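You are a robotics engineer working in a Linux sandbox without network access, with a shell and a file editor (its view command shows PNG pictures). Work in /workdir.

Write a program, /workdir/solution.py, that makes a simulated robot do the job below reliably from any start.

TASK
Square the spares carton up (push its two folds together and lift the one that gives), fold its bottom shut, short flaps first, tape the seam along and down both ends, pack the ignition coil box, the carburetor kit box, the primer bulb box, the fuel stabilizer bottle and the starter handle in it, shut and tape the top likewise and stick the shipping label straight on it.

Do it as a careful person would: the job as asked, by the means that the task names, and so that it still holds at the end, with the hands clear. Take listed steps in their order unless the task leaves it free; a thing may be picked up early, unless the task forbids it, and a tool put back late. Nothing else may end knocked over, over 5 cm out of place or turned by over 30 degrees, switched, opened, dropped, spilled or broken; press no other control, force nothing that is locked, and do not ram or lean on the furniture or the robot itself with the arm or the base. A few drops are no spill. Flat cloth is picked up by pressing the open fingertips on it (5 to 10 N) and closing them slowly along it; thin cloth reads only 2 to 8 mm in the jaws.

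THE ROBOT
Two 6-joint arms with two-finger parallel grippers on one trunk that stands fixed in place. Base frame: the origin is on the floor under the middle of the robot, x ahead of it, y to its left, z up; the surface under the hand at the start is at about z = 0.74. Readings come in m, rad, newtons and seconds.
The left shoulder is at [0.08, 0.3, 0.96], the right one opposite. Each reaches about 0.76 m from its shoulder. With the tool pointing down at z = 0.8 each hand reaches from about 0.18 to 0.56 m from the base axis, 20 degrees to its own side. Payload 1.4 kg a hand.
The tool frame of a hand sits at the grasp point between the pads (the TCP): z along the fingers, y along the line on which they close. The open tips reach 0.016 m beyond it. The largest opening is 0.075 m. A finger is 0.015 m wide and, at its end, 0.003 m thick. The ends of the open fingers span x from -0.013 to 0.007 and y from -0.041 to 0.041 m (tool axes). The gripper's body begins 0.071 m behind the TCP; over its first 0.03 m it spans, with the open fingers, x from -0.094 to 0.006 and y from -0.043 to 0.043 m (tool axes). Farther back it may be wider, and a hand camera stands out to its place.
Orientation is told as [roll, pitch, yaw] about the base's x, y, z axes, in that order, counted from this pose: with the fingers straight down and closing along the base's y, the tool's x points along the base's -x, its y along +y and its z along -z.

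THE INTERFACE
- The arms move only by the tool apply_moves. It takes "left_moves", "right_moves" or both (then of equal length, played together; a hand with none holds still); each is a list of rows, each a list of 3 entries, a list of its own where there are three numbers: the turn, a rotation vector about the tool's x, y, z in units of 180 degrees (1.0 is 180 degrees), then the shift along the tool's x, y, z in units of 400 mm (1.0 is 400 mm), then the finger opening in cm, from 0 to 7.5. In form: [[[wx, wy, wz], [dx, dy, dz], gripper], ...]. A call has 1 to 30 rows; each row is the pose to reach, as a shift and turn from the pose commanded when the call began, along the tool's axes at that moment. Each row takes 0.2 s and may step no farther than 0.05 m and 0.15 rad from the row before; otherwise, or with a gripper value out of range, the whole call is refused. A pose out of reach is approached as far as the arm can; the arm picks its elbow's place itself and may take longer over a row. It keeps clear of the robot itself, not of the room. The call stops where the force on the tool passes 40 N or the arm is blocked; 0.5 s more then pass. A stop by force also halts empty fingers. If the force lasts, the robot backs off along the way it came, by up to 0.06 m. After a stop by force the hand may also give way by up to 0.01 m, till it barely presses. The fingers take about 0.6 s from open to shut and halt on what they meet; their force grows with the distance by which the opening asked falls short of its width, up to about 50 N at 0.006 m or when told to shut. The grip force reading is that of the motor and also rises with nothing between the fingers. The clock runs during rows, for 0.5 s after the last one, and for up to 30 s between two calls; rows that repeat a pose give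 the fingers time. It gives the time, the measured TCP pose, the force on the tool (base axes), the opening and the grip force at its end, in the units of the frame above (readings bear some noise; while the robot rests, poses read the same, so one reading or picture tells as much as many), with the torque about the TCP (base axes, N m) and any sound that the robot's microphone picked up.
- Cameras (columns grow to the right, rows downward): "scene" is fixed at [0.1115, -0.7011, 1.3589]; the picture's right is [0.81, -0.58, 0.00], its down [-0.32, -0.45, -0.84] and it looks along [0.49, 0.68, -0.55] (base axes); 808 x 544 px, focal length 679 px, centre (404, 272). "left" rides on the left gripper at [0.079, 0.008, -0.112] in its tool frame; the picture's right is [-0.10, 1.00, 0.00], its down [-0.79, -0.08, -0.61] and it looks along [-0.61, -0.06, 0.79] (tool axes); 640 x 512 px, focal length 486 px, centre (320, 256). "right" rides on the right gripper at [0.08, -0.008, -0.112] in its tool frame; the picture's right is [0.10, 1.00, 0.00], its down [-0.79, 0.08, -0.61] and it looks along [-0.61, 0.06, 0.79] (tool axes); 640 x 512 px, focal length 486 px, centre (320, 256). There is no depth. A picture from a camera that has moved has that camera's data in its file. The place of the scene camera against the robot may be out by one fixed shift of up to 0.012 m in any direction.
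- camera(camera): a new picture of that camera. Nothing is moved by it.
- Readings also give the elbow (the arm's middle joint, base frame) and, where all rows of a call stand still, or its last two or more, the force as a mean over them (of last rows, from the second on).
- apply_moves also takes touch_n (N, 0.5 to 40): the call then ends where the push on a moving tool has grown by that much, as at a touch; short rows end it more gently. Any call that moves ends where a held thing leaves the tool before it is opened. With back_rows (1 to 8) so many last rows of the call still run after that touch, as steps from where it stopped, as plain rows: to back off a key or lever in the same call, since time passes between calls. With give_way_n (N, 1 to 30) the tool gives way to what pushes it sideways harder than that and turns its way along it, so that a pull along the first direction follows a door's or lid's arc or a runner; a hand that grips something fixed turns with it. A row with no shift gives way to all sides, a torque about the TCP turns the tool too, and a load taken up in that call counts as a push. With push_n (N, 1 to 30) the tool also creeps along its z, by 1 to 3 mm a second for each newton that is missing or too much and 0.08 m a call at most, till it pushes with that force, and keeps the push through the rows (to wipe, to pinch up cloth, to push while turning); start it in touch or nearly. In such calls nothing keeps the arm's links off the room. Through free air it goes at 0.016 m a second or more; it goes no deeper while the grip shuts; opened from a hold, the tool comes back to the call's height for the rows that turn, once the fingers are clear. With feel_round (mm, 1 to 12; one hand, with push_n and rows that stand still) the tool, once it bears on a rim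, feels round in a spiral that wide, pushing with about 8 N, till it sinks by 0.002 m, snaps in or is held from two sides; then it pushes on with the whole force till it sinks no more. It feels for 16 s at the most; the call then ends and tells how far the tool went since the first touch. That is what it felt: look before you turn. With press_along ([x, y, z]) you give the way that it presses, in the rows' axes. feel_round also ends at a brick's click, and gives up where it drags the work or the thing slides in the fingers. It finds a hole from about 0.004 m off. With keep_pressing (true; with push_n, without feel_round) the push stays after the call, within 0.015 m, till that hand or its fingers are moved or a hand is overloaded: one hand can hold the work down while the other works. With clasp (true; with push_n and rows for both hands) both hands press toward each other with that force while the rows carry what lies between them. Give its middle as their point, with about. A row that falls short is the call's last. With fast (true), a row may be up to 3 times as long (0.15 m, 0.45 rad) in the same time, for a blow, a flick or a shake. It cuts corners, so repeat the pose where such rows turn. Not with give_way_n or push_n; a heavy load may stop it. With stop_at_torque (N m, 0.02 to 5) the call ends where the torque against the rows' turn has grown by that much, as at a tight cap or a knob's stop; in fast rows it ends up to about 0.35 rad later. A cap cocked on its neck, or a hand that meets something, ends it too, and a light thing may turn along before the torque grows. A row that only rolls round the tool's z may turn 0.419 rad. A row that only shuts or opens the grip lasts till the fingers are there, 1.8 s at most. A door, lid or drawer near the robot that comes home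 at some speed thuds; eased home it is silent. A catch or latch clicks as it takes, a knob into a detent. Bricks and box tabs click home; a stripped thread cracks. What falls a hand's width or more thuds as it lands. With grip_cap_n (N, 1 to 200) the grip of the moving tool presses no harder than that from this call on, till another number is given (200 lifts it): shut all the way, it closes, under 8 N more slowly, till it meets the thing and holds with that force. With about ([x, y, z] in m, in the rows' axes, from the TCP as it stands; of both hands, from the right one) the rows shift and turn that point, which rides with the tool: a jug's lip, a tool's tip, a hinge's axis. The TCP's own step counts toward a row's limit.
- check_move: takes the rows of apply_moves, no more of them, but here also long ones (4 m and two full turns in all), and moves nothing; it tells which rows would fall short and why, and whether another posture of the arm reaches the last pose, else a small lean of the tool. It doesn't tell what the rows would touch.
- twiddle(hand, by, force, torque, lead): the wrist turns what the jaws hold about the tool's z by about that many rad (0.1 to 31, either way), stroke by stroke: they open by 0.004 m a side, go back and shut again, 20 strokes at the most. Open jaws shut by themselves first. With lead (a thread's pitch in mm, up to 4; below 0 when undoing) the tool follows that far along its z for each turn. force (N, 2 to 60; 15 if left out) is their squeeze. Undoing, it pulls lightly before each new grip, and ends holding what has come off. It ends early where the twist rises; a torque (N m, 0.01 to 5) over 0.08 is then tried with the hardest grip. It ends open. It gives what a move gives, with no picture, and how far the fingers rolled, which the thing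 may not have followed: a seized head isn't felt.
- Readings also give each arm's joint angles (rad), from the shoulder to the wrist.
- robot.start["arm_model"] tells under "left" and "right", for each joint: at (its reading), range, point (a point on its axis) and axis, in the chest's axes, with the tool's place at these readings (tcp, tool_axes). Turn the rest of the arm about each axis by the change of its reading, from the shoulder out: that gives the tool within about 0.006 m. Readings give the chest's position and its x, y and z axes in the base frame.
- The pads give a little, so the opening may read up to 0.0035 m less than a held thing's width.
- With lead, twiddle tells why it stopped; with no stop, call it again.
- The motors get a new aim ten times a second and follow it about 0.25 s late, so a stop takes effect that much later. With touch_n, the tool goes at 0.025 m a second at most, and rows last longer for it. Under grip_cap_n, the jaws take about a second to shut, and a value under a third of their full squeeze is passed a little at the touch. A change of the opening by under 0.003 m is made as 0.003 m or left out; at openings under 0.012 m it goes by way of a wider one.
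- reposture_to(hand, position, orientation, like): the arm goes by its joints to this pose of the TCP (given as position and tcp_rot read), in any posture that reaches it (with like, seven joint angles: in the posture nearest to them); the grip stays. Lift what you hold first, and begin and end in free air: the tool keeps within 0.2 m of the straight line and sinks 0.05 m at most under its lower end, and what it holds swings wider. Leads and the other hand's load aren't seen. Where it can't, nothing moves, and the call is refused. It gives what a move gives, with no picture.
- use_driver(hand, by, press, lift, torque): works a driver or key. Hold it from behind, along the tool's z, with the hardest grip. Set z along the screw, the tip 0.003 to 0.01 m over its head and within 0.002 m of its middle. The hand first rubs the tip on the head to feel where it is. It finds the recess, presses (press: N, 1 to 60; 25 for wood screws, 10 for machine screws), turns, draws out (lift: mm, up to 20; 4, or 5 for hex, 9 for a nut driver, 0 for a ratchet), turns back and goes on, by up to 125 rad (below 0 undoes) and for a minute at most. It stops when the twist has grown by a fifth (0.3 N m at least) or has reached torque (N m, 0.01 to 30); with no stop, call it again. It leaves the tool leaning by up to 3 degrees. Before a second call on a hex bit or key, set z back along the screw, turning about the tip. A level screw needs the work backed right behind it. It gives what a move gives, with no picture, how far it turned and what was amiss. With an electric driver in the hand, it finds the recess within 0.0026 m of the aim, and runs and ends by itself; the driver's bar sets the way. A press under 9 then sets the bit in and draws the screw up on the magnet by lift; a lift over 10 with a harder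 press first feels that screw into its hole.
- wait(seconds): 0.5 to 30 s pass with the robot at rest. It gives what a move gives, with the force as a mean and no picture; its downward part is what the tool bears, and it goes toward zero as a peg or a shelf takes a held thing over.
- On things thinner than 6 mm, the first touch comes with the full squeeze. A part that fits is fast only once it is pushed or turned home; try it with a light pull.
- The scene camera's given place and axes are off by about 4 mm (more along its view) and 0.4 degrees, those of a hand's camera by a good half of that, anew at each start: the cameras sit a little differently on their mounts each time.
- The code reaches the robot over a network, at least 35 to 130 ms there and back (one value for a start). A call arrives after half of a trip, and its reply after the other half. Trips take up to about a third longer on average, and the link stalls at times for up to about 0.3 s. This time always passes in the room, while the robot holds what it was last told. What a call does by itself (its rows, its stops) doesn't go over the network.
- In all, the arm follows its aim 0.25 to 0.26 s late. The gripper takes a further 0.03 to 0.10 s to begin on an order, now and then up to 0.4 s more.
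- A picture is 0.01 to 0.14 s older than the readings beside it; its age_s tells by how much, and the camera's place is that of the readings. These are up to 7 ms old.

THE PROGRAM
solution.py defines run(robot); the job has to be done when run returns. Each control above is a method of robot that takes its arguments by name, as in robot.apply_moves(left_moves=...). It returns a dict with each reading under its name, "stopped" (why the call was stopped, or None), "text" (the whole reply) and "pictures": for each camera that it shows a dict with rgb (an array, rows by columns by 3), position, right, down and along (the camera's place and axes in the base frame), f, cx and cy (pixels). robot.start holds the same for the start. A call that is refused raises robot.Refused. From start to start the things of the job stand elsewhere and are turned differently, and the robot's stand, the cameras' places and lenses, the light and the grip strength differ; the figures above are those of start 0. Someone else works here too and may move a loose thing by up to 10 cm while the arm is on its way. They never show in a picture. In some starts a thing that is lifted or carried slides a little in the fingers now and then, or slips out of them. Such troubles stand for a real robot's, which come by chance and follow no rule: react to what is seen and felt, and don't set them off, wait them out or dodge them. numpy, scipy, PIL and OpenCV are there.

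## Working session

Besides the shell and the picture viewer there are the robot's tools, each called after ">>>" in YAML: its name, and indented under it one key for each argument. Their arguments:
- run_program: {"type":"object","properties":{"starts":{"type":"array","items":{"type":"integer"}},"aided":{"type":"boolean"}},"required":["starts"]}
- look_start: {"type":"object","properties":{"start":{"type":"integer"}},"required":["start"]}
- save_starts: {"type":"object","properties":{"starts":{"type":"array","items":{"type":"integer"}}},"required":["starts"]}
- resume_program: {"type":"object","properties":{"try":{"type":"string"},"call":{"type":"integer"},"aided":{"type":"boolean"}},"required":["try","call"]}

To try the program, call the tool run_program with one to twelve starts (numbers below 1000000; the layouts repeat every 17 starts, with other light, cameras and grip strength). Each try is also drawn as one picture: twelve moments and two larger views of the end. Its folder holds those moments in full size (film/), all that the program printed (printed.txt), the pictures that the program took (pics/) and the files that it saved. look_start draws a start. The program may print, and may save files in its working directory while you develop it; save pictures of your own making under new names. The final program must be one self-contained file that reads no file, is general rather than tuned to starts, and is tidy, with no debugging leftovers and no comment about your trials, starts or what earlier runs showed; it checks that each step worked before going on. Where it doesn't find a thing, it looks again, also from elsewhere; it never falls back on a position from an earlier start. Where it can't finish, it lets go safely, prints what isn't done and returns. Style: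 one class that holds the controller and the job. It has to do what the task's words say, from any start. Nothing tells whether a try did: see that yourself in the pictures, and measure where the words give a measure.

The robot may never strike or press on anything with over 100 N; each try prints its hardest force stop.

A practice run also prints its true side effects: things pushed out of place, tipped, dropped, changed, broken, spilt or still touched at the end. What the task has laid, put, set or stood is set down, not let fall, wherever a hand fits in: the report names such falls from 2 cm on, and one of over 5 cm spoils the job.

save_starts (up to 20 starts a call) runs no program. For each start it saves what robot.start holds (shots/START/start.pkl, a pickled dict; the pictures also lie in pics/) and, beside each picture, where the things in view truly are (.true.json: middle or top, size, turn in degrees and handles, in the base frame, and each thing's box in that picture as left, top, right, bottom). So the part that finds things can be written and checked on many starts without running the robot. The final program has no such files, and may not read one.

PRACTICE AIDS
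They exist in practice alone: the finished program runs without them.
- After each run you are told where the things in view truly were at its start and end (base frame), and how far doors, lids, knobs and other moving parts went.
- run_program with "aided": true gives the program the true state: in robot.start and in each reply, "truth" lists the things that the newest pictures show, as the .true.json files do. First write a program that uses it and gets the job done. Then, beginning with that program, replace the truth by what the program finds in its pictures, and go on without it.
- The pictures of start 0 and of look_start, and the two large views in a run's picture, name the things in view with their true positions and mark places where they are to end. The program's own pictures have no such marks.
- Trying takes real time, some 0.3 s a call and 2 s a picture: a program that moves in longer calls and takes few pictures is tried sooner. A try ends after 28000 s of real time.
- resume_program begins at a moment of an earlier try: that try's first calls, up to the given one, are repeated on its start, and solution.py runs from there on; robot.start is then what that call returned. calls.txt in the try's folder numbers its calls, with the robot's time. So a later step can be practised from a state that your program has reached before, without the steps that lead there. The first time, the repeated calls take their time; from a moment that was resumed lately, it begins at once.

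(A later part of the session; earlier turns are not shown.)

```bash
cd /workdir && cat src/d_move.py src/j_run.py
```

```text
class Packer:
    """The controller of both arms, and the job."""

    def __init__(self, robot):
        self.robot, self.reading = robot, robot.start
        chest, chest_axes = np.array(self.reading["chest position"]), np.array(self.reading["chest axes"])
        self.arm = {h: make_arm(self.reading["arm_model"][h], chest, chest_axes) for h in HANDS}
        self.hand = {h: SimpleNamespace(grip=7.5) for h in HANDS}
        self.turns, self.random, self.failures = tool_turns(), np.random.default_rng(0), 0
        self.things, self.carton, self.maybe, self.scene_error, self.tints = {}, None, [], np.zeros(6), {}
        self.table = self.across = self.slanted = self.pinch = None
        self.heard, self.runs, self.empty_grip = "", 0, 0.0
        self.astray, self.homes, self.sealed = None, {}, set()
        for h in HANDS:
            (p, R), (eye, axes) = self.read_pose(h), camera_pose(self.reading["pictures"][h])
            self.arm[h].mount = (eye - p) @ R, R.T @ axes
            self.hold(h)
            self.resync(h)

    # ------------------------------------------------------------ where the arms are

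    def angles(self, h):
        return np.array(self.reading[h + "_joint angles"])[JOINTS]

    def commanded(self, h):
        """The pose that the motors are aiming at, from the torques that they give."""
        arm, q = self.arm[h], self.angles(h)
        p, _, P, A = forward(arm, q)
        torques = joint_torques(P, A, p, self.reading[h + "_ft_force"]) + A @ self.reading[h + "_wrist_torque"]
        p, R, _, _ = forward(arm, q - torques / STIFFNESS)
        return p[0], R[0]

    def read_pose(self, h):
        turned = Rotation.from_euler("xyz", self.reading[h + "_tcp_rot"]).as_matrix()
        return np.array(self.reading[h + "_position"]), turned @ DOWN

    def load_torques(self, h, q, push):
        """The torques about the joints of what the hand carries and of the answer to its push."""
        hand = self.hand[h]
        p, R, P, A = forward(self.arm[h], q)
        return joint_torques(P, A, p + R @ hand.middle, -hand.weight * UP) - joint_torques(P, A, p + R @ hand.contact, push)

    def posture(self, h):
        """The joint angles as they truly are."""
        arm, q = self.arm[h], self.angles(h)
        return q + arm.error[:6] + FLEX * (own_weight(arm, q) + self.load_torques(h, q, self.hand[h].push))[0]

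    def pose_at(self, h, q):
        p, R, _, _ = forward(self.arm[h], q)
        return p[0] + self.arm[h].error[6:9], R[0]

    def pose(self, h):
        return self.pose_at(h, self.posture(h))

    def aim(self, h):
        return self.pose_at(h, self.hand[h].q)

    def point(self, h):
        """Where the point that the hand works with is."""
        p, R = self.pose(h)
        return p + R @ self.hand[h].contact

    def felt(self, h):
        """The force with which the hand pushes, from how far it has stayed behind its aim."""
        hand = self.hand[h]
        p, R, P, A = forward(self.arm[h], hand.q)
        levers = np.cross(A[0], p + R @ hand.contact - P[0]) / (STIFFNESS * FRICTION)[:, None]
        return hand.push + np.linalg.lstsq(levers, (hand.q - self.posture(h)) / FRICTION, rcond=None)[0]

    def solve(self, h, p, R):
        return inverse(self.arm[h], p - self.arm[h].error[6:9], R)

    def resync(self, h):
        hand = self.hand[h]
        hand.push, hand.lag, hand.trim = ZERO, np.zeros(6), np.zeros(6)
        hand.q, hand.command = self.posture(h), self.read_pose(h)

    def hold(self, h, name=None, grasp=None):
        """Notes what a hand holds, and how."""
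        hand = self.hand[h]
        hand.load, hand.grasp, hand.weight, hand.middle, hand.contact, hand.held = name, grasp, 0.0, ZERO, TIP, np.zeros((0, 4))
        if name in WARES:
            ware, (place, axes) = WARES[name], grasp
            hand.weight, hand.middle = ware.weight, (ware.middle - place) @ axes
            hand.contact = (ROLLER - place) @ axes if name == "tape gun" else TIP
            hand.held = np.c_[(ware.balls[:, :3] - place) @ axes, ware.balls[:, 3]]

    def held_thing(self, h, grasp=None):
        (p, R), (place, axes) = self.pose(h), grasp or self.hand[h].grasp
        return make_thing(p - R @ axes.T @ place, R @ axes.T)

    def check_holds(self):
        """Notes what has left a hand as lying on the table below it."""
        for h, hand in self.hand.items():
            if hand.load in WARES and self.reading[h + "_width"] < jaw_width(hand.load, hand.grasp) - 0.012:
                name, thing = hand.load, self.held_thing(h)
                self.things[name], self.astray = lying(name, thing.origin, about(UP, heading(thing.axes[:, 0]))), (name, h)
                self.hold(h)
                raise RuntimeError(f"the {name} has slipped out of the {h} hand")
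            if hand.load == "label" and self.reading[h + "_grasp_force"] < 1.12 * self.empty_grip:
                self.hold(h)
                raise RuntimeError("the label isn't between the fingers")

    # ------------------------------------------------------------ moving

    def play(self, rows, **options):
        """Runs {hand: (postures, grips, pushes)}, with aims that make up for load, friction and the arms' errors."""
        aims, lags = {}, {}
        for h, (q, grip, push) in rows.items():
            arm, hand = self.arm[h], self.hand[h]
            load, lags[h] = self.load_torques(h, q, push), [hand.lag]
            for step in np.diff(q, axis=0, prepend=[hand.q]):
                lags[h].append(np.clip(lags[h][-1] + step / 0.002, -1, 1))
            motors = (q - arm.error[:6] - FLEX * (own_weight(arm, q) + load) - load / STIFFNESS
                      + FRICTION * lags[h][1:] + hand.trim)
            p, R, _, _ = forward(arm, np.clip(motors, arm.range[:, 0] + 0.01, arm.range[:, 1] - 0.01))
            aims[h] = np.r_[[hand.command[0]], p], np.r_[[hand.command[1]], R]
        shifts = {h: np.diff(p, axis=0) for h, (p, _) in aims.items()}
        turns = {h: rotvec_of(R[:-1].transpose(0, 2, 1) @ R[1:]) for h, (_, R) in aims.items()}
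        parts = np.max([np.maximum(norm(shifts[h]) / 0.048, norm(turns[h]) / 0.145) for h in rows], 0).astype(int) + 1
        index, share = np.repeat(np.arange(len(parts)), parts), np.concatenate([np.arange(1, n + 1) / n for n in parts])
        aims = {h: (p[index] + shifts[h][index] * share[:, None], R[index] @ turn(turns[h][index] * share[:, None]))
                for h, (p, R) in aims.items()}
        first = 0
        while first < len(index):
            steps = {}
            for h, (p, R) in aims.items():
                p0, R0 = self.hand[h].command
                steps[h] = rotvec_of(R0.T @ R[first:first + 30]) / np.pi, (p[first:first + 30] - p0) @ R0 / 0.4
            wide = np.flatnonzero(np.max([norm(w) for w, _ in steps.values()], 0) > 0.9)
            count = wide[0] if len(wide) else min(30, len(index) - first)
            self.reading = self.robot.apply_moves(**options, **{
                h + "_moves": [[w[k].tolist(), d[k].tolist(), float(rows[h][1][index[first + k]])] for k in range(count)]
                for h, (w, d) in steps.items()})
            self.heard += " ".join(re.findall("heard: .*", self.reading["text"]))
            short = re.search(r"out of reach.*?row (\d+)", self.reading["text"])
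            first += int(short[1]) if short else count
            for h, (q, grip, push) in rows.items():
                hand, k = self.hand[h], index[first - 1]
                hand.q, hand.grip, hand.push, hand.lag = q[k], grip[k], push[k], lags[h][k + 1]
                hand.command = aims[h][0][first - 1], aims[h][1][first - 1]
            reset = [h for h in HANDS if self.reading["stopped"] or f"{h} hand out of reach" in self.reading["text"]]
            for h in reset:
                self.resync(h)
            self.check_holds()
            if reset:
                return False
        return True

    def move(self, ways, speed=0.12, hold=0, strict=True, **options):
        """Moves along straight lines through {hand: [(p, R, grip, push), ...]}; what is left out or None stays."""
        last = {h: (*self.aim(h), self.hand[h].grip, self.hand[h].push) for h in ways}
        rows = {h: [] for h in ways}
        for i in range(max(len(way) for way in ways.values())):
            ends = {}
            for h, way in ways.items():
                given = (*way[min(i, len(way) - 1)], None, None, None)
                ends[h] = [old if new is None else new for old, new in zip(last[h], given)]
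            turns = {h: rotvec_of(last[h][1].T @ ends[h][1]) for h in ways}
            count = 1 + int(max(max(norm(ends[h][0] - last[h][0]) / (0.2 * speed), norm(turns[h]) / min(0.12, 2 * speed),
                                    norm(ends[h][3] - last[h][3]) / 2.5) for h in ways))
            for h, share in product(ways, np.arange(1, count + 1) / count):
                (p0, R0, _, f0), (p1, _, grip, f1) = last[h], ends[h]
                rows[h].append((p0 + (p1 - p0) * share, R0 @ turn(turns[h] * share), grip, f0 + (f1 - f0) * share))
            last = ends
        for h in ways:
            p, R, grip, push = (np.array(part) for part in zip(*rows[h] + rows[h][-1:] * hold))
            q, margin = self.solve(h, p, R)
            if margin.min() < min(-0.04, margin[0] - 0.02):
                raise RuntimeError(f"the {h} hand can't reach where it has to go")
            rows[h] = q, grip, push
        if not self.play(rows, **options) and strict:
            raise RuntimeError(self.reading["stopped"] or "a hand fell short of its way")

    def settle(self, *hands, within=0.0012):
        """Trims the aims till the hands have come to rest where they should."""
        for _ in range(3):
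            rows = {}
            for h in hands:
                hand, (p, R) = self.hand[h], self.aim(h)
                if norm(self.point(h) - p - R @ hand.contact) > within:
                    miss = hand.q - self.posture(h)
                    hand.trim = hand.trim + np.where(np.abs(miss) > 0.0015, miss, 0)
                    rows[h] = np.array([hand.q] * 2), [hand.grip] * 2, np.array([hand.push] * 2)
            if not rows or not self.play(rows):
                return

    def nudge(self, h, shift=ZERO, grip=None, push=None, **options):
        self.move({h: [(self.aim(h)[0] + shift, None, grip, push)]}, **options)

    def wait(self, seconds):
        self.reading = self.robot.wait(seconds=seconds)

    # ------------------------------------------------------------ keeping clear

    def obstacles(self, *without):
        things = {name: moved(SHAPES[name], thing.origin, thing.axes) for name, thing in self.things.items()}
        things["carton"] = panels(self.carton) if self.carton else []
        return FURNITURE + [box for name, boxes in things.items() if name not in without for box in boxes]

    def balls(self, h, q=None, grip=None):
        hand = self.hand[h]
        carried = np.r_[hand_balls(SIDE[h], hand.grip if grip is None else grip), hand.held]
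        return arm_balls(self.arm[h], hand.q if q is None else q, carried)

    @staticmethod
    def gaps(balls, boxes, other=None):
        """How far each ball (n, m) is from the boxes and from the other arm's balls."""
        centres, radii = balls
        low, high = centres.min((0, 1)) - 0.09, centres.max((0, 1)) + 0.09
        near = [b for b in boxes if (np.abs(b[0] - (low + high) / 2) < (high - low) / 2 + np.abs(b[1]) @ b[2]).all()]
        gap = box_distance(centres, near).min(-1) if near else np.full(centres.shape[:2], 0.1)
        if other is not None:
            there, sizes = other[0][0], other[1]
            square = (centres ** 2).sum(-1)[..., None] - 2 * centres @ there.T + (there ** 2).sum(-1)
            gap = np.minimum(gap, (np.sqrt(np.maximum(square, 0)) - sizes).min(-1) - 0.008)
        hand = centres[:, :-ARM_BALLS]
        columns = np.hypot(hand[..., 0] - COLUMN[0], np.abs(hand[..., 1]) - COLUMN[1]) - 0.075
        gap[:, :-ARM_BALLS] = np.minimum(gap[:, :-ARM_BALLS], columns + np.maximum(hand[..., 2] - 1.05, 0))
        return gap - radii

    def ease(self, h, p, R, grip, boxes, touched=(), other=None):
        """Rates tool poses: 1 and more is at ease, under 0 is out of reach or in the way of something.

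        The fingertips may touch the boxes named so, and the rest of the hand needs less room the nearer it is to them."""
        q, margin = self.solve(h, p, R)
        rating = (margin - 0.02) / 0.12
        for chunk in np.array_split(np.flatnonzero(rating > 0), 1 + (rating > 0).sum() // 200):
            if len(chunk):
                balls = self.balls(h, q[chunk], grip)
                away = norm(balls[0][0][:, None] - balls[0][0][:4]).min(1)
                need = np.minimum(0.002 + 0.2 * away, 0.015)
                room = np.minimum(self.gaps(balls, boxes, other) / np.maximum(need, 0.006),
                                  np.where(away > 0, (self.gaps(balls, touched) + 0.001) / need, 9))
                rating[chunk] = np.minimum(rating[chunk], room.min(1))
        return rating

    def best(self, h, stages, costs, grip=0):
        """The best candidate and its worth. A stage: the candidates' poses, the boxes to avoid and to touch, other balls."""
        rating, costs = np.full(len(costs), 1.3), costs + 0.15 * min(self.failures, 4) * self.random.random(len(costs))
        for p, R, *_ in stages:
            rating = np.minimum(rating, (self.solve(h, p, R)[1] - 0.02) / 0.12)
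        order = np.argsort(costs - rating)
        order = order[rating[order] > 0]
        found, worth = None, -np.inf
        for first in range(0, len(order), 150):
            keep = order[first:first + 150]
            for p, R, *around in stages:
                keep = keep[(rating[keep] > 0) & (rating[keep] - costs[keep] > worth)]
                if len(keep):
                    rating[keep] = np.minimum(rating[keep], self.ease(h, p[keep], R[keep], grip, *around))
            for k in keep[rating[keep] > 0]:
                if rating[k] - costs[k] > worth:
                    found, worth = k, rating[k] - costs[k]
        return found, worth

    def share(self, options, stages_of):
        """The best of several options {hand: its part in a job}, with each hand's candidate, and its worth."""
        found, worth = None, -np.inf
        for option in options:
            alone = {h: self.best(h, *stages_of(option, h)) for h in option}
            first = min(option, key=lambda h: alone[h][1])
            picks, least = {first: alone[first][0]}, alone[first][1]
            if least > worth and OTHER[first] in option:
                k, (stages, costs) = picks[first], stages_of(option, OTHER[first])
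                others = [self.balls(first, self.solve(first, p[k], R[k])[0], 0) for p, R, *_ in stages_of(option, first)[0]]
                picks[OTHER[first]], second = self.best(OTHER[first], [(*s, other) for s, other in zip(stages, others)], costs)
                least = min(least, second)
            if least > worth:
                found, worth = (option, picks), least
        return found, worth

    def route(self, h, goal, grip, without=()):
        """Postures that lead to the goal posture clear of everything, or None."""
        start, boxes, other = self.hand[h].q, self.obstacles(*without), self.balls(OTHER[h])
        grip, limits = max(grip, self.hand[h].grip), self.arm[h].range
        ends = self.balls(h, np.array([start, goal]), grip)
        end_gaps = self.gaps(ends, boxes, other)

        def line(a, b):
            return np.linspace(a, b, int(np.abs(b - a).max() / 0.04) + 2)[1:]

        def margins(q):
            return inverse(self.arm[h], *forward(self.arm[h], q)[:2])[1]

        def free(a, b):
            balls = self.balls(h, line(a, b), grip)
            need = np.min([gap - 0.002 + 0.15 * norm(balls[0] - at) for at, gap in zip(ends[0], end_gaps)], 0)
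            clear = (self.gaps(balls, boxes, other) > np.minimum(need, 0.022)).all(1)
            return np.logical_and.accumulate(clear & (margins(line(a, b)) > min(0.08, least) - 0.01))

        def backed_off(q):
            p, R = self.pose_at(h, q)
            shifts = [d * way for d in (0.04, 0.08, 0.15) for way in (UP, -R[:, 2], unit(UP - R[:, 2]))]
            near, margin = self.solve(h, p + np.array(shifts), np.array([R] * len(shifts)))
            return [[q]] + [[q, n] for n in near[margin > 0.02] if free(q, n)[-1]]

        def length(nodes):
            return np.abs(np.diff(nodes, axis=0) * vec(2, 2, 1.5, 1, 1, 0.8)).max(1).sum()

        def grow(tree, toward):
            branch = min(tree, key=lambda way: np.abs(way[-1] - toward).sum())
            steps = free(branch[-1], toward)
            if steps.any():
                tree.append(branch + [line(branch[-1], toward)[steps][-1]])
            return steps[-1]

        def search():
            trees = backed_off(start), backed_off(goal)
            for way in sorted((a + [b[-1]] + b[::-1] for a, b in product(*trees)), key=length):
                if all(free(a, b)[-1] for a, b in zip(way, way[1:])):
                    return way
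            for i in range(400):
                a, b = trees[i % 2], trees[1 - i % 2]
                around = (a[-1][-1], (start + goal) / 2)[self.random.integers(2)] + vec(0, -0.15, -0.15, 0.15, 0, 0)
                grow(a, np.clip(self.random.normal(around, 0.45), limits[:, 0] + 0.05, limits[:, 1] - 0.05))
                if grow(b, a[-1][-1]):
                    return trees[0][-1] + trees[1][-1][::-1]
            return None

        least = margins(np.array([start, goal])).min()
        if free(start, goal)[-1]:
            return line(start, goal)
        way, found = search(), []
        while way and len(way) > 1:
            skip = next((k for k in range(len(way) - 1, 1, -1) if free(way[0], way[k])[-1]), 1)
            found, way = found + list(line(way[0], way[skip])), way[skip:]
        return np.array(found) if found else None

    def travel(self, h, p, R, grip=None, without=()):
        """Takes a hand to a pose through free air."""
        hand = self.hand[h]
        grip = hand.grip if grip is None else grip
        goal, margin = self.solve(h, p, R)
        for _ in range(3):
            way = self.route(h, goal[0], grip, without) if margin[0] > -0.02 else None
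            if way is None:
                break
            way = np.r_[[hand.q], way]
            places, axes, _, _ = forward(self.arm[h], way)
            steps = np.max([norm(np.diff(places, axis=0)) / 0.045, np.abs(np.diff(way, axis=0)).max(1) / 0.14,
                            norm(rotvec_of(axes[:-1].transpose(0, 2, 1) @ axes[1:])) / 0.135], 0)
            run = np.r_[0, np.cumsum(steps + 1e-9)]
            at = np.r_[np.linspace(0, max(run[-1] - 0.4, 0), int(run[-1]) + 2)[1:], run[-1]]
            q = np.stack([np.interp(at, run, joint) for joint in way.T], 1)
            hand.trim = np.zeros(6)
            if self.play({h: (q, [grip] * len(q), np.zeros((len(q), 3)))}):
                return
        raise RuntimeError(f"the {h} hand found no free way")

    def reach(self, ways):
        """Takes the hands to the beginnings of their ways on the carton, in whichever order works."""
        for first in sorted(ways, key=lambda h: norm(self.aim(OTHER[h])[0] - ways[h][0][0]), reverse=True):
            if len(ways) > 1 and self.route(first, self.solve(first, *ways[first][0][:2])[0][0], ways[first][0][2]) is not None:
                break
        else:
            self.park(OTHER[first])
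        for h in sorted(ways, key=lambda h: h != first):
            self.travel(h, *ways[h][0][:3])
        self.check_carton()

    def back_off(self, h):
        """Takes a hand's push off, and the hand a little way back from what it touches."""
        (p, R), ways = self.pose(h), unit(np.delete(CUBE, 13, 0))
        worth = ways @ unit(UP - R[:, 2] - unit(self.hand[h].push))
        for distance in (0.01, 0.02, 0.04):
            q, margin = self.solve(h, p + distance * ways, np.array([R] * len(ways)))
            gaps = self.gaps(self.balls(h, q), self.obstacles(), self.balls(OTHER[h])).min(1)
            worth = worth + 40 * np.minimum(gaps, 0.015) + 20 * np.minimum(margin, 0)
        self.move({h: [(p, R, None, ZERO), (p + 0.04 * ways[worth.argmax()],)]}, speed=0.05, strict=False)

    def park(self, h):
        out = 35 * SIDE[h]
        self.travel(h, COLUMN * vec(1, SIDE[h], 1) + 0.25 * level(out) + 1.05 * UP, about(UP, out) @ about(Y, -25) @ DOWN)

    # ------------------------------------------------------------ the whole job

    def open_top(self):
        self.stand(TOP, self.across)
        self.splay(TOP, SHORT, -80)

    def let_go(self):
        """Takes the hands off what they touch, and sets down what they hold where it came from."""
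        self.move({h: [(*self.pose(h), None, ZERO)] for h in HANDS}, speed=0.05, strict=False)
        for h in HANDS:
            self.back_off(h)
        for h, hand in self.hand.items():
            if hand.load in WARES:
                self.put(h, self.homes[hand.load])

    def recover(self):
        """Lets go, and looks at the carton and for what has fallen. What fell over the carton and isn't beside it lies in it."""
        self.let_go()
        if self.across:
            self.see_carton()
        if self.astray:
            name, h = self.astray
            try:
                self.see(name, h)
            except RuntimeError:
                if name not in SPARES or not self.packed(name):
                    raise
            if name in SPARES:
                self.homes.pop(name, None)
            self.astray = None

    def attempt(self, step, *args):
        """Does a step; after a failure it lets go, looks and tries again. Tells whether the step was done."""
        for self.failures in range(7):
            try:
                if self.failures:
                    self.recover()
                step(*args)
                return True
            except (RuntimeError, self.robot.Refused) as trouble:
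                print("Trouble:", trouble)
                self.note()  #D
        return False

    def begin(self):
        self.survey()
        self.choose_places()

    def steps(self):
        def shut(end, name):
            return [(f"folding the {name}'s short flaps", self.shut_short, end),
                    (f"folding the {name}'s long flaps", self.shut_long, end), (f"taping the {name}", self.tape, end)]

        return [("finding the things", self.begin), ("squaring the carton up", self.square_up), *shut(BOTTOM, "bottom"),
                ("standing the carton upright", self.open_top), *[(f"packing the {name}", self.pack, name) for name in SPARES],
                *shut(TOP, "top"), ("labelling the carton", self.label), ("checking the label", self.check_label)]

    def work(self, steps):
        while steps and self.attempt(*steps[0][1:]):
            self.mark(steps[0][0])  #D
            steps = steps[1:]
        if steps:
            self.attempt(self.let_go)
            print("Not done:", ", ".join(step[0] for step in steps))
        for h in HANDS:
            self.attempt(self.park, h)
```

```bash
cd /workdir && cat src/g_job.py && cat p34.py
```

```text
    # ------------------------------------------------------------ the carton

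    def plan_carry(self, start, goal):
        """How both hands clasp the carton by two walls and take it to the goal: their ways and the plan's worth.

        A carton that is tipped is clasped a little above its weight's middle, so that it hangs as it is to stand."""
        spin = rotvec_of(goal.axes @ start.axes.T)
        count = 2 + int(np.degrees(norm(spin)) / 8)
        cartons = [standing(start, origin=start.origin + (goal.origin - start.origin) * f, axes=turn(spin * f) @ start.axes)
                   for f in np.linspace(0, 1, count)]
        cartons = [start] + [altered(c, origin=c.origin + 0.014 * UP) for c in cartons] + [goal]
        around, lean, flip, roll = np.array(list(product(range(0, 360, 6), (52, 58, 64, 70), (0, 180), (0, 18, -18)))).T
        turns, boxes = about(X, around) @ about(Y, -lean) @ about(Y, -90) @ about(UP, 90 + flip + roll), self.obstacles("carton")
        costs = abs(lean - 62) / 60 + abs(roll) / 50
        pivot = (0.012 * goal.axes[2] + 0.011 * UP * len(start.taped)) * (start.axes[2] @ goal.axes[2] < 0.5)

        def poses(normal, carton, gap, rows=slice(None)):
            R = carton.axes @ frame(UP, normal) @ turns[rows]
            spot = pivot + normal * (np.abs(normal) @ vec(LENGTH, WIDTH, 0) / 2 + CARD + gap)
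            return touching(carton.origin + carton.axes @ spot, carton.axes @ normal, R), R

        def stages_of(option, h):
            some = [(start, 0.025), (goal, 0.025)] + [(c, 0) for c in [start, goal] + cartons[1:-1:3] + cartons[-2:-1]]
            return [(*poses(option[h], c, gap), boxes, panels(c)) for c, gap in some], costs + 0.3 * abs(option[h][1])

        normals = [n for n in (X, -X, Y, -Y) if max(abs(c.axes[2] @ n) for c in (start, goal)) < 0.3
                   and (start.axes + goal.axes)[1] @ n > 0.3]
        found, worth = self.share([{h: SIDE[h] * normal for h in HANDS} for normal in normals], stages_of)
        if found is None:
            return SimpleNamespace(worth=worth, goal=goal)
        normal, picks = found[0]["left"], found[1]
        steps = [(start, 0.025, 0), (start, 0, 0)] + [(c, 0, 7 if normal[0] else 5.5) for c in cartons] + [(goal, 0, 0), (goal, 0.025, 0)]
        ways = {h: [(*poses(normal * SIDE[h], c, gap, k), 0, -squeeze * SIDE[h] * c.axes @ normal) for c, gap, squeeze in steps]
                for h, k in picks.items()}
        return SimpleNamespace(worth=worth, goal=goal, ways=ways)

    def carry(self, plan):
        print("   carry", plan.goal.origin[:2], round(heading(plan.goal.axes[:, 0])), plan.goal.axes[:, 2].round(), round(plan.worth, 2))  #D
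        self.reach(plan.ways)
        self.maybe = [plan.goal]
        for rows, speed, hold in ((slice(1, 3), 0.05, 1), (slice(3, -3), 0.1, 0), (slice(-3, None), 0.05, 0)):
            self.move({h: way[rows] for h, way in plan.ways.items()}, speed=speed, hold=hold)
        self.carton, self.maybe = plan.goal, [self.carton]
        self.see_carton()

    @staticmethod
    def good_enough(plans, worth=0.35):
        """The first plan that is at ease, else the best."""
        seen = []
        for plan in plans:
            seen.append(plan)
            if plan.worth > worth:
                break
        return max(seen, key=lambda plan: plan.worth)

    def stand(self, end, place):
        """Stands the carton at a work place with this end up: tips it as often as it takes, and turns it.

        Where it hasn't followed a turn, the next turn is wider."""
        def at(origin, bearing, tip=0):
            return standing(carton, origin=origin, axes=about(UP, wrap(bearing - now, 180)) @ carton.axes @ about(X, tip))

        lag = 0
        for _ in range(8):
            carton, bearing = self.carton, heading(place.axes[:, 0])
            rise, now = (2 * end - 1) * carton.axes[2, 2], heading(carton.axes[:, 0])
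            if rise > 0.9 and abs(wrap(bearing - now, 180)) < 8 and norm((carton.origin - place.origin)[:2]) < 0.02:
                return
            tips = [tip for tip in (90, -90) if (2 * end - 1) * (carton.axes @ about(X, tip))[2, 2] > rise + 0.5]
            if tips:
                spots = [self.across.origin + vec(x, y, 0) for y, x in product((0, 0.035, -0.035), (0, -0.025, 0.025))]
                tips.sort(key=lambda tip: (at(spots[0], 90, tip).axes @ at(spots[0], 90).axes.T)[2, 0])
                tipped = self.good_enough(altered(self.plan_carry(at(spot, 90), at(spot, 90, tip)), spot=spot)
                                          for spot, tip in product(spots, tips))
                there = abs(wrap(now - 90, 180)) < 5 and norm((carton.origin - tipped.spot)[:2]) < 0.012
                goals = [tipped.goal] + [at(tipped.spot, 90)] * (not there)
            else:
                goals = [at(place.origin, bearing + lag)] + [at(place.origin, now + wrap(bearing - now, 180) / 2)] * bool(
                    abs(wrap(bearing - now, 180)) > 20)
            plan = self.good_enough(self.plan_carry(carton, goal) for goal in goals)
            if plan.worth == -np.inf:
                raise RuntimeError("the carton can't be clasped")
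            self.carry(plan)
            lag = np.clip(wrap(heading(plan.goal.axes[:, 0]) - heading(self.carton.axes[:, 0]), 180), -15, 15) * (abs(
                wrap(heading(self.carton.axes[:, 0]) - now, 180)) < 8)
        raise RuntimeError("the carton didn't come to stand as it should")

    # ------------------------------------------------------------ the flaps

    def plan_flap(self, h, carton, end, wall, stages, radius, side, aside, fence):
        """How a hand bears on a flap, from outside (side 1) or from inside (-1).

        A stage gives the flap's angle (None: at rest), the tips' gap from it and their distance from the hinge."""
        turns, follow = np.concatenate([self.turns] * 2), np.repeat([0.0, 0.3], len(self.turns))
        rest, boxes = carton.flaps[end, wall], self.obstacles("carton") + fence
        head_on = np.abs(turns[:, :, 2] @ walls(carton)[2][wall])

        def poses(rows, angle, gap=0.0, out=radius):
            angle = rest if angle is None else angle
            inner = max(angle, 0) if side > 0 else angle
            hinge, edge, face = flap_frame(carton, end, wall, inner)
            R = turn(np.outer(follow[rows], np.radians(inner) * np.cross(face, edge))) @ turns[rows]
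            point = hinge + FLAP * flap_frame(carton, end, wall, angle)[1] - (FLAP - out) * edge
            return touching(point + side * (CARD / 2 + gap) * face + aside * walls(carton)[1][wall % 2], side * face, R), R, side * face

        def at(angle, gap=0.0, out=radius, force=0.0):
            p, R, face = poses(slice(k, k + 1), angle, gap, out)
            return p[0], R[0], 0, -face * force

        k, worth = self.best(h, [(*poses(slice(None), *stage)[:2], boxes,
                                  panels(bent(carton, end, [wall], rest if stage[0] is None else stage[0]))) for stage in stages],
                             0.2 * (1 + side * turns[:, :, 2] @ flap_frame(carton, end, wall, side * 60)[2])
                             + 8 * np.maximum(head_on - 0.45, 0) * (rest < 25))
        return SimpleNamespace(hand=h, end=end, wall=wall, side=side, radius=radius, at=at, worth=worth, fresh=abs(rest) < 15, angle=rest,
                               force=CREASE[wall % 2] / radius)

    def plan_flaps(self, end, flaps, stages, radii, side=1, asides=(0,)):
        """Each hand's work on the flap of its side. The arms keep to their sides of the carton's middle."""
        middle, along, inward, _ = walls(self.carton)
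        near, far = sorted(flaps, key=lambda i: -middle[i][1])
        fence = [(self.carton.origin, frame(UP, inward[near]), vec(0.001, 0.4 if flaps == SHORT else 0.15, 0.6))]
        works = [max((self.plan_flap(h, self.carton, end, wall, stages, radius, side, aside, fence) for aside in asides),
                     key=lambda work: work.worth) for h, wall, radius in zip(HANDS, (near, far), radii)]
        print("   plans", [round(float(work.worth), 2) for work in works])  #D
        if min(work.worth for work in works) == -np.inf:
            raise RuntimeError("the flaps are out of reach")
        return works

    def sweep(self, works, goal):
        """Pushes flaps on step by step, each time with the force that the last step took; tells whether they got there."""
        for step in range(12):
            ways, gains = {}, []
            for work in works:
                angles = work.angle + work.side * np.arange(-20, 50, 1.5)
                misses = np.array([p + R @ TIP for p, R, *_ in map(work.at, angles)]) - self.point(work.hand)
                now = angles[np.argmin(norm(misses))]
                felt = self.felt(work.hand) @ work.at(now, force=1)[3]
                print("   sweep", work.hand, round(now), "off %.3f" % norm(misses).min(), "f %.1f" % felt, self.felt(work.hand).round(1))  #D
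                left = work.side * (goal - now)
                if work.fresh and (step == 2 and felt < 0.35 * work.force or norm(misses).min() > 0.0135):
                    return False
                if left > 3:
                    force = np.clip(felt, 0.5 * work.force, 1.4 * work.force)
                    ways[work.hand] = [work.at(now + work.side * min(22, left + 3) * f / 3, force=force) for f in (1, 2, 3)]
                    gains.append(work.side * (now - work.angle))
                work.angle = now
            if not ways or step > 1 and max(gains) < 2.5:
                break
            self.move(ways, speed=0.07, strict=False)
        return all(work.side * (goal - work.angle) < 12 for work in works)

    def let_spring(self, works, seconds):
        """Holds the flaps till their creases have set, lets them spring back and looks which of them have been bent."""
        self.trace("bent")  #D
        self.wait(seconds)
        self.move({work.hand: [work.at(work.angle * f) for f in np.linspace(0.95, 0.5, 5)] + [work.at(0.45 * work.angle, 0.015)]
                   for work in works}, speed=0.06)
        states = [self.carton]
        for work in works:
            states = [bent(state, work.end, [work.wall], 0.58 * work.angle) for state in states] + states
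        self.carton, *self.maybe = states
        self.see_carton()

    def splay(self, end, flaps, angle):
        """Bends two opposite flaps out."""
        stages = [(None, 0.012), (None, 0.012, FLAP + 0.02), (-18,), (angle / 2,), (angle,)]
        works = self.plan_flaps(end, flaps, stages, (0.056, 0.056), -1, (0, 0.02, -0.02))
        self.reach({work.hand: [work.at(*stages[1])] for work in works})
        self.move({work.hand: [work.at(*stages[0]), work.at(None)] for work in works}, speed=0.06)
        self.settle(*HANDS, within=0.003)
        self.sweep(works, angle)
        self.let_spring(works, 4)

    def fold(self, end, flaps):
        """Bends two opposite flaps in at once, so that each hand takes up the other's push; tells whether both came.

        Where one has been bent already, its hand pins the carton down by it while the other is bent."""
        radii = (0.06, 0.051) if flaps == LONG else (0.055, 0.055)
        works = self.plan_flaps(end, flaps, [(90,), (45,), (0,), (None, 0.004), (None, 0.02)], radii)
        self.reach({work.hand: [work.at(None, 0.02)] for work in works})
        self.move({work.hand: [work.at(None)] for work in works}, speed=0.05)
        self.settle(*HANDS, within=0.003)
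        behind, ahead = sorted(works, key=lambda work: work.angle)
        if ahead.angle > max(behind.angle, 0) + 25:
            self.sweep([ahead], 90)
            self.nudge(ahead.hand, push=5 * walls(self.carton)[2][ahead.wall] - 15 * UP)
            done = self.sweep([behind], 90)
        else:
            done = self.sweep(works, 90)
        self.let_spring(works, 4 if flaps == LONG and done else 0.5)
        return done and self.carton.flaps[end, flaps].min() > 25

    def crease(self, end):
        """Bends both short flaps on into the carton, so far that they spring back only till they lie level."""
        angle = 152 if end == BOTTOM else 145
        works = self.plan_flaps(end, SHORT, [(angle,), (90,), (None,), (None, 0.02)], (0.05, 0.05), asides=(0, 0.02, -0.02))
        self.reach({work.hand: [work.at(None, 0.02)] for work in works})
        self.move({work.hand: [work.at(None)] for work in works}, speed=0.06)
        done = self.sweep(works, 90) and self.sweep(works, angle)
        self.let_spring(works, 10)
        return done

    def shut_short(self, end):
        """Folds the short flaps in; where they stay up, the long ones are bent out of their way."""
        self.stand(end, self.across)
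        if self.carton.flaps[end, SHORT].min() < 30 and not self.fold(end, SHORT):
            if self.carton.flaps[end, SHORT].max() < 25:
                self.stand(end, self.slanted)
                self.splay(end, LONG, -35)
            raise RuntimeError("the short flaps didn't go down")
        if not self.crease(end):
            raise RuntimeError("the short flaps didn't go down far enough")

    def shut_long(self, end):
        self.stand(end, self.slanted)
        if not self.fold(end, LONG):
            if self.failures and self.carton.flaps[end, LONG].max() < 15:
                self.shut_short(end)
            raise RuntimeError("the long flaps didn't go down")
import sys,re,glob
for run in sys.argv[1:]:
  for d in sorted(glob.glob(f'runs/{run}_*'),key=lambda d:int(d.split('start')[1])):
    t=open(d+'/log.txt').read()
    for end in ('bottom','top'):
        m=re.search(f"MARK folding the {end}'s short.*?(== bent[^\n]*)",t,re.S)
        if not m: continue
        b=m[0]; sw=re.findall(r'sweep (\w)\w+ (-?\d+) off (\S+) f (\S+)',b); c=re.findall(r'carry \[(.*?)\] (-?\d+)',b); fc=re.findall(r'find carton #\d+ (\S+ \S+) \S+ mm (\S+) deg',b)
        bent=re.search(r'x (\S+) z.*skew (\d+) bot \[(.*?)\] top \[(.*?)\]',m[1])
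        print(d[5:].replace('_start','_'),end[0],c[-1][1] if c else '',fc[-1] if fc else '',re.findall(r'plans (.*)',b)[:1],' '.join(f"{a}/{int(float(o)*1e3)}/{float(f):.0f}" for h,a,o,f in sw[2:8]),bent and (bent[1],bent[2],bent[3 if end=='bottom' else 4]))
```

```bash
cd /workdir && python3 p34.py 075 084 | grep " b "; grep -n "tool_turns" -A16 src/a_geo.py | head -40
```

```text
075_17 b -30 ('-7 0', '-0.2') ['[0.83, 0.91]'] 14/1/5 21/2/5 30/1/7 37/1/8 53/2/6 61/2/7 ('-28.8', '88', '90 90 90 95')
075_18 b -36 ('0 4', '0.3') ['[0.74, 0.88]'] 10/3/5 18/2/4 23/2/7 36/1/7 42/3/8 61/3/6 ('-33.1', '88', '90 92 90 93')
075_19 b -36 ('-5 -0', '0.3') ['[0.66, 0.85]'] 14/3/5 19/2/5 27/2/7 35/2/8 49/2/7 57/4/8 ('-34.7', '89', '90 94 87 90')
075_21 b -36 ('-1 -5', '0.1') ['[0.66, 0.86]'] 10/0/5 22/3/5 22/1/8 38/3/8 44/1/7 61/2/8 ('-35.0', '88', '-1 0 4 ?')
075_23 b -36 ('-3 7', '0.4') ['[0.68, 0.86]'] 13/2/5 20/1/6 29/2/7 38/2/8 51/1/8 60/1/8 ('-33.1', '89', '90 92 90 92')
075_25 b -36 ('-6 4', '0.1') ['[0.67, 0.86]'] 11/3/5 19/1/6 26/3/7 38/1/7 48/1/8 60/3/8 ('-33.1', '88', '89 92 90 91')
075_26 b -36 ('3 2', '-0.1') ['[0.69, 0.87]'] 10/1/5 17/1/5 23/1/8 35/1/7 40/1/9 55/3/8 ('-33.9', '88', '90 93 90 96')
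075_27 b -36 ('-7 -2', '0.3') ['[0.67, 0.87]'] 15/1/5 17/2/5 31/2/7 33/1/8 49/1/9 57/2/7 ('-29.7', '89', '90 90 90 90')
075_28 b -36 ('-11 -1', '0.1') ['[0.61, 0.85]'] 12/3/4 18/2/6 20/2/7 34/3/9 41/3/8 57/4/8 ('-33.1', '90', '90 92 90 92')
075_29 b -36 ('-4 -1', '-0.6') ['[0.7, 0.87]'] 11/2/5 19/2/5 24/2/7 37/2/7 46/1/7 60/2/7 ('-33.1', '88', '87 92 90 90')
075_30 b -36 ('4 9', '0.4') ['[0.66, 0.86]'] 13/1/5 18/1/5 27/2/8 34/2/8 51/2/7 56/3/7 ('-33.6', '91', '90 90 90 95')
075_31 b -36 ('-11 1', '-0.1') ['[0.67, 0.86]'] 12/1/4 21/3/5 24/0/7 35/3/8 46/0/7 54/1/9 ('-35.9', '88', '90 92 90 93')
084_32 b -36 ('-0 5', '-0.8') ['[0.67, 0.86]'] 15/1/5 21/3/4 31/1/8 38/3/7 56/2/7 60/4/6 ('-29.8', '88', '86 91 89 94')
084_33 b -36 ('5 1', '0.1') ['[0.71, 0.85]'] 10/3/5 20/2/5 22/3/8 32/15/6 ('-35.1', '89', '16 85 25 94')
084_34 b -30 ('-3 1', '0.2') ['[0.84, 0.89]'] 13/1/6 20/1/5 26/2/8 33/13/7 49/8/6 46/9/11 ('-27.9', '87', '90 94 90 95')
084_35 b -36 ('0 2', '0.1') ['[0.67, 0.86]'] 9/3/5 21/2/5 22/2/7 34/11/8 46/9/7 56/20/8 ('-26.8', '87', '9 91 58 93')
084_36 b -36 ('-7 -5', '-0.0') ['[0.77, 0.89]'] 10/1/5 21/3/6 25/1/7 40/3/8 45/1/8 64/1/7 ('-32.2', '88', '90 94 90 92')
084_37 b -36 ('-5 1', '0.2') ['[0.74, 0.89]'] 11/2/5 20/2/5 24/0/7 33/9/8 46/3/7 54/7/9 ('-33.4', '87', '90 94 87 95')
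084_38 b -36 ('7 -3', '-0.7') ['[0.68, 0.86]'] 10/1/4 19/3/4 20/1/7 32/8/7 42/10/7 50/20/8 ('-30.3', '87', '13 96 53 91')
084_39 b -36 ('-15 -4', '-1.3') ['[0.71, 0.85]'] 12/1/5 18/2/5 28/2/7 31/4/8 54/2/6 50/2/10 ('-34.3', '90', '90 94 90 94')
084_41 b -30 ('-1 1', '-0.2') ['[0.8, 0.92]'] 12/1/5 20/3/5 26/2/7 30/14/8 ('-27.9', '90', '14 94 31 95')
084_42 b -36 ('-9 1', '-0.2') ['[0.67, 0.86]'] 11/1/5 18/3/5 22/1/8 34/3/8 43/1/8 58/3/8 ('-33.7', '89', '88 94 90 95')
084_45 b -36 ('-2 -0', '-0.1') ['[0.7, 0.84]'] 12/3/5 18/1/5 26/4/8 30/11/7 45/7/8 47/24/7 ('-31.0', '90', '13 90 55 95')
084_48 b -36 ('-9 6', '0.4') ['[0.75, 0.9]'] 13/3/5 21/0/6 31/2/7 40/1/8 54/2/8 62/2/8 ('-33.0', '88', '87 92 90 95')
200:def tool_turns(step=10, rolls=24):
201-    """Tool orientations spread evenly over all that point down or about level."""
202-    count = int(41253 / step ** 2)
203-    height = 1 - 2 * (np.arange(count) + 0.5) / count
204-    aims = [frame(level(137.508 * i) * np.sqrt(1 - h * h) + h * UP, X + 0.01 * Y) for i, h in enumerate(height) if h < 0.1]
205-    return (np.array(aims)[:, None] @ turn(np.outer(np.arange(rolls) * 2 * np.pi / rolls, UP))).reshape(-1, 3, 3)
206-
207-
208-def touching(point, normal, R):
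209-    """The TCP's place at which the shut fingertips, turned as R (..., 3, 3), touch a face at this point."""
210-    reach = 0.004 * np.abs(normal @ R[..., 0].T) + 0.003 * np.abs(normal @ R[..., 1].T)
211-    return point - R @ TIP + np.multiply.outer(reach, normal)
```

```bash
cd /workdir && cat src/z_dev.py; cat p5.py | head -80
```

```text
from scipy.optimize import least_squares
import pickle, os, time as _time, traceback
np.set_printoptions(precision=4, suppress=True, linewidth=220)
_LOG = open("log.txt", "w") if os.getcwd() != "/workdir" else __import__("sys").stdout
_print = print
def print(*a): _LOG.write(" ".join(str(x) for x in a) + "\n"); _LOG.flush()
WN = ["front", "right", "back", "left"]
class Spy:
    def __init__(s, robot, dev): s.robot, s.dev, s.start, s.Refused = robot, dev, robot.start, robot.Refused
    def __getattr__(s, name):
        def call(**kw):
            r = getattr(s.robot, name)(**kw); s.dev.n += 1; s.dev.upd(r)
            x = [l for l in r.get("text", "").split("\n") if l and not l.startswith(("t:", "left_", "right_", "chest", "right joints", "left joints", "stops so far"))]
            if r.get("stopped") or "out of reach" in r.get("text", ""): print("  STOP", s.dev.n, x)
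            elif name != "camera" and x: print("  TEXT", s.dev.n, x)
            return r
        return call
def true_pose(t, n): return vec(*t["centre"][:2], t["yaw"] - 90 * (n == "starter handle"))
class Dev(Packer):
    def __init__(s, robot, state=None):
        s.n = 0; s.k = 0; s.T = {}; s.seen = {}; s.upd(robot.start); s._fake = getattr(robot, "rows", None) == 0
        start = robot.start
        if state:
            first = pickle.load(open(f"/workdir/runs/{state[0]}/pics.pkl", "rb"))
            robot.start = start = dict(first, **{k: v for k, v in start.items() if k != "pictures"})
        else: pickle.dump(start, open("pics.pkl", "wb"))
        super().__init__(Spy(robot, s))
        if state:
            pickle.dump(first, open("pics.pkl", "wb"))
            f = open(f"/workdir/runs/{state[0]}/states.pkl", "rb"); got = None
            try:
                while True:
                    n, b = pickle.load(f)
                    if n <= state[1]: got = b
            except EOFError: pass
            s.__dict__.update(pickle.loads(got)); s.n = state[1]
            for c in [s.carton, s.across, s.slanted, *s.maybe]:
                if c and not hasattr(c, "taped"): c.taped = ()
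            for h in HANDS:
                if not hasattr(s.hand[h], "grasp"): s.hold(h)
    def upd(s, r):
        if r.get("truth"): s.seen = {t["name"].replace("red ", ""): t for t in r["truth"]}; s.T.update(s.seen)
    def keep(s, picture, shot, cover):
        if s._fake: return
        rec = dict(n=s.n, t=s.reading["t"], png=cv2.imencode(".png", shot["rgb"], [16, 1])[1], cover=np.float32(cover), truth=s.seen,
                   **{k: v for k, v in vars(picture).items() if k != "image"})
        picture.n = s.n
        with open("pics.pkl", "ab") as f: pickle.dump(rec, f)
    def off(s, name, thing):
        if name == "carton":
            c = s.true_carton(s.T)
            if c is None: return "?"
            R = thing.axes @ c.axes.T
            return "%.0f %.0f %.0f mm %.1f deg sk %.0f/%.0f" % (*(1e3 * (thing.origin - c.origin)), np.degrees(rotvec_of(R))[2], thing.skew, c.skew)
        if name not in s.T: return "at %.3f %.3f %.0f" % (*thing.origin[:2], heading(thing.axes[:, 0]))
        t = true_pose(s.T[name], name)
        return "%.0f %.0f mm %.1f deg" % (*(1e3 * (thing.origin[:2] - t[:2])), wrap(heading(thing.axes[:, 0]) - t[2], 180 if "box" in name else 360))
    def judge(s, name, found):
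        print("   find", name[:7], f"#{s.n}", " | ".join(s.off(name, t) + " %.2f %d" % (sh, t.seen) for t, sh in sorted(found, key=lambda x: -x[1])[:2]))
    def mark(s, name):
        print("MARK", name, "call", s.n, "t", s.reading["t"], "cpu %.0f" % _time.process_time()); s.save()
    def save(s):
        b = pickle.dumps({k: v for k, v in s.__dict__.items() if k not in ("robot", "reading", "turns") and not k.startswith("_")})
        with open("states.pkl", "ab") as f: pickle.dump((s.n, b), f)
    def play(s, rows, **kw):
        s.save()
        try: return super().play(rows, **kw)
        finally: s.save()
    def true_carton(s, T=None):
        T = s.seen if T is None else T
        c = altered(s.carton) if s.carton else make_carton(ZERO, np.eye(3), 2.); c.flaps = c.flaps.copy(); names = {"spares carton": 0}
        for i, w in enumerate(WN):
            if i: names[f"spares carton {w} wall"] = i
            for e, en in enumerate(("bottom", "top")):
                n = f"spares carton {w} {en} flap"; names[n] = 4 + 4 * e + i
                if n in T: c.flaps[e, i] = T[n]["now"]
            if i and f"spares carton {w} wall" in T: a = T[f"spares carton {w} wall"]["now"]; c.skew = 180 - a if i == 2 else a
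        c0 = altered(c, origin=ZERO, axes=np.eye(3)); P = panels(c0); A, B = [], []
        for n, k in names.items():
            if n in T:
                A.append(P[k][0]); B.append(T[n]["centre"])
                if k >= 4: A.append(flap_frame(c0, k // 4 - 1, k % 4, 0)[0]); B.append(T[n]["pivot"])
        if len(A) < 4: return None
        A, B = np.array(A), np.array(B); R = Rotation.align_vectors(B - B.mean(0), A - A.mean(0))[0].as_matrix()
        c.axes, c.origin = R, B.mean(0) - R @ A.mean(0); c.known = [k for n, k in names.items() if n in T]
        return c
    def show(s, c):
        if c is None: return "unseen"
        z = c.axes[:, 2]; f = lambda e: " ".join("%d" % c.flaps[e, i] if 4 + 4 * e + i in getattr(c, "known", range(12)) else "?" for i in range(4))
        return f"at {c.origin.round(3)} x {heading(c.axes[:, 0]):.1f} z {z.round(2)} skew {c.skew:.0f} bot [{f(0)}] top [{f(1)}]"
    def rep(s, *hands):
        for h in hands or HANDS:
            (p, R), (a, Ra) = s.pose(h), s.aim(h)
            print(f"  #{s.n} t={s.reading['t']} {h[0]} pt", s.point(h).round(3), "e", (1e3 * (s.point(h) - a - Ra @ s.hand[h].contact)).round(1), "deg", np.degrees(rotvec_of(R @ Ra.T)).round(1), "F", s.reading[h + "_ft_force"], "w", s.reading[h + "_width"], s.reading[h + "_grasp_force"])
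    def snap(s, name, *cams):
        s.k += 1; T = {}
        for c in cams or ("scene",):
            p = s.robot.camera(camera=c)["pictures"][c]; T.update(s.seen)
            cv2.imwrite(f"s{s.k:02d}_{name}_{c}.jpg", np.ascontiguousarray(p["rgb"][:, :, ::-1]), [1, 90])
        c = s.true_carton(T); print("==", name, f"#{s.n}", s.show(c)); return c
    def true_things(s):
        s.things = {n: make_thing(vec(*t["centre"][:2], TABLE if n not in SPARES else t["foot_top_z"][0]), about(UP, true_pose(t, n)[2])) for n, t in s.T.items() if n in SHAPES}
    def trace(s, name, *cams):
        s.snap(name, "scene", *cams); s.rep()
    def sweep(s,works,goal):
        ok=super().sweep(works,goal)
        if s._fake:
            s.move({w.hand:[w.at(goal)] for w in works})
            for w in works: w.angle=goal
        return ok or s._fake
    def note(s):
        print("    at", " < ".join(f"{f.name}:{f.lineno}" for f in traceback.extract_tb(__import__("sys").exc_info()[2])[::-1][:5]), f"#{s.n}"); s.snap("trouble")
"""offline harness on pics.pkl / states.pkl"""
import glob,sys,time,os,pickle
os.chdir('/workdir')
from dat import sheet
exec(''.join(open(f).read() for f in sorted(glob.glob('/workdir/src/[a-z]_*.py'))))
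class Rob:
    rows=0; Refused=Exception
def records(run):
    f=open(f'/workdir/runs/{run}/pics.pkl','rb'); yield pickle.load(f)
    try:
        while True: yield pickle.load(f)
    except EOFError: pass
def setup(run,call=10**6,lo=0,hi=None,rgb=False):
    it=records(run); r=Rob(); r.start=next(it); os.makedirs('tmp/p',exist_ok=True); os.chdir('tmp/p'); P=Dev(r,state=(run,call)); os.chdir('/workdir'); pics=[]
    P.save=lambda:0
    for d in it:
        if not lo<=d['n']<=(hi or call): continue
        p=SimpleNamespace(**d); im=cv2.imdecode(p.png,1)
        hid=shadow(p,p.cover); hid[410:]|=p.source in HANDS; p.image=develop(im,hid); pics.append(p)
        if rgb: p.rgb=im
        del p.png
    P.place_cameras(pics)
    if run<'072' and pics: P.learn_tints(pics)
    else:
        for p in pics: balance(p,P.tints[p.source])
    return P,pics
def draw(P,p,name,thing,size=None,mag=1):
    im=cv2.resize(p.rgb,None,fx=mag,fy=mag,interpolation=cv2.INTER_CUBIC); U=[]
    for b,c in parts_of(name,thing):
        w,pl,px,nm=outline(p,b,P.obstacles(name,'unknown'))
        if not len(w): continue
        sc=p.focal/max(norm(b[0][0]-p.eye),.15); off,vis=find_edges(p,c,px,nm,max(3,round(.006*sc))); U+=list(px[vis])
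        for u,o,v in zip(px,off,vis):
            if v: cv2.circle(im,tuple((u*mag*16-8).astype(int)),24,(0,255,0) if abs(o)<max(2,.003*sc) else (255,0,255),-1,cv2.LINE_AA,4)
    if len(U)<8: return None
    if size is None: return im
    c=(np.min(U,0)+np.max(U,0))/2*mag; s=int(max(np.ptp(U,axis=0).max()*1.3,size)*mag)
    return cv2.getRectSubPix(im,(int(s*1.25),s),tuple(c))
```

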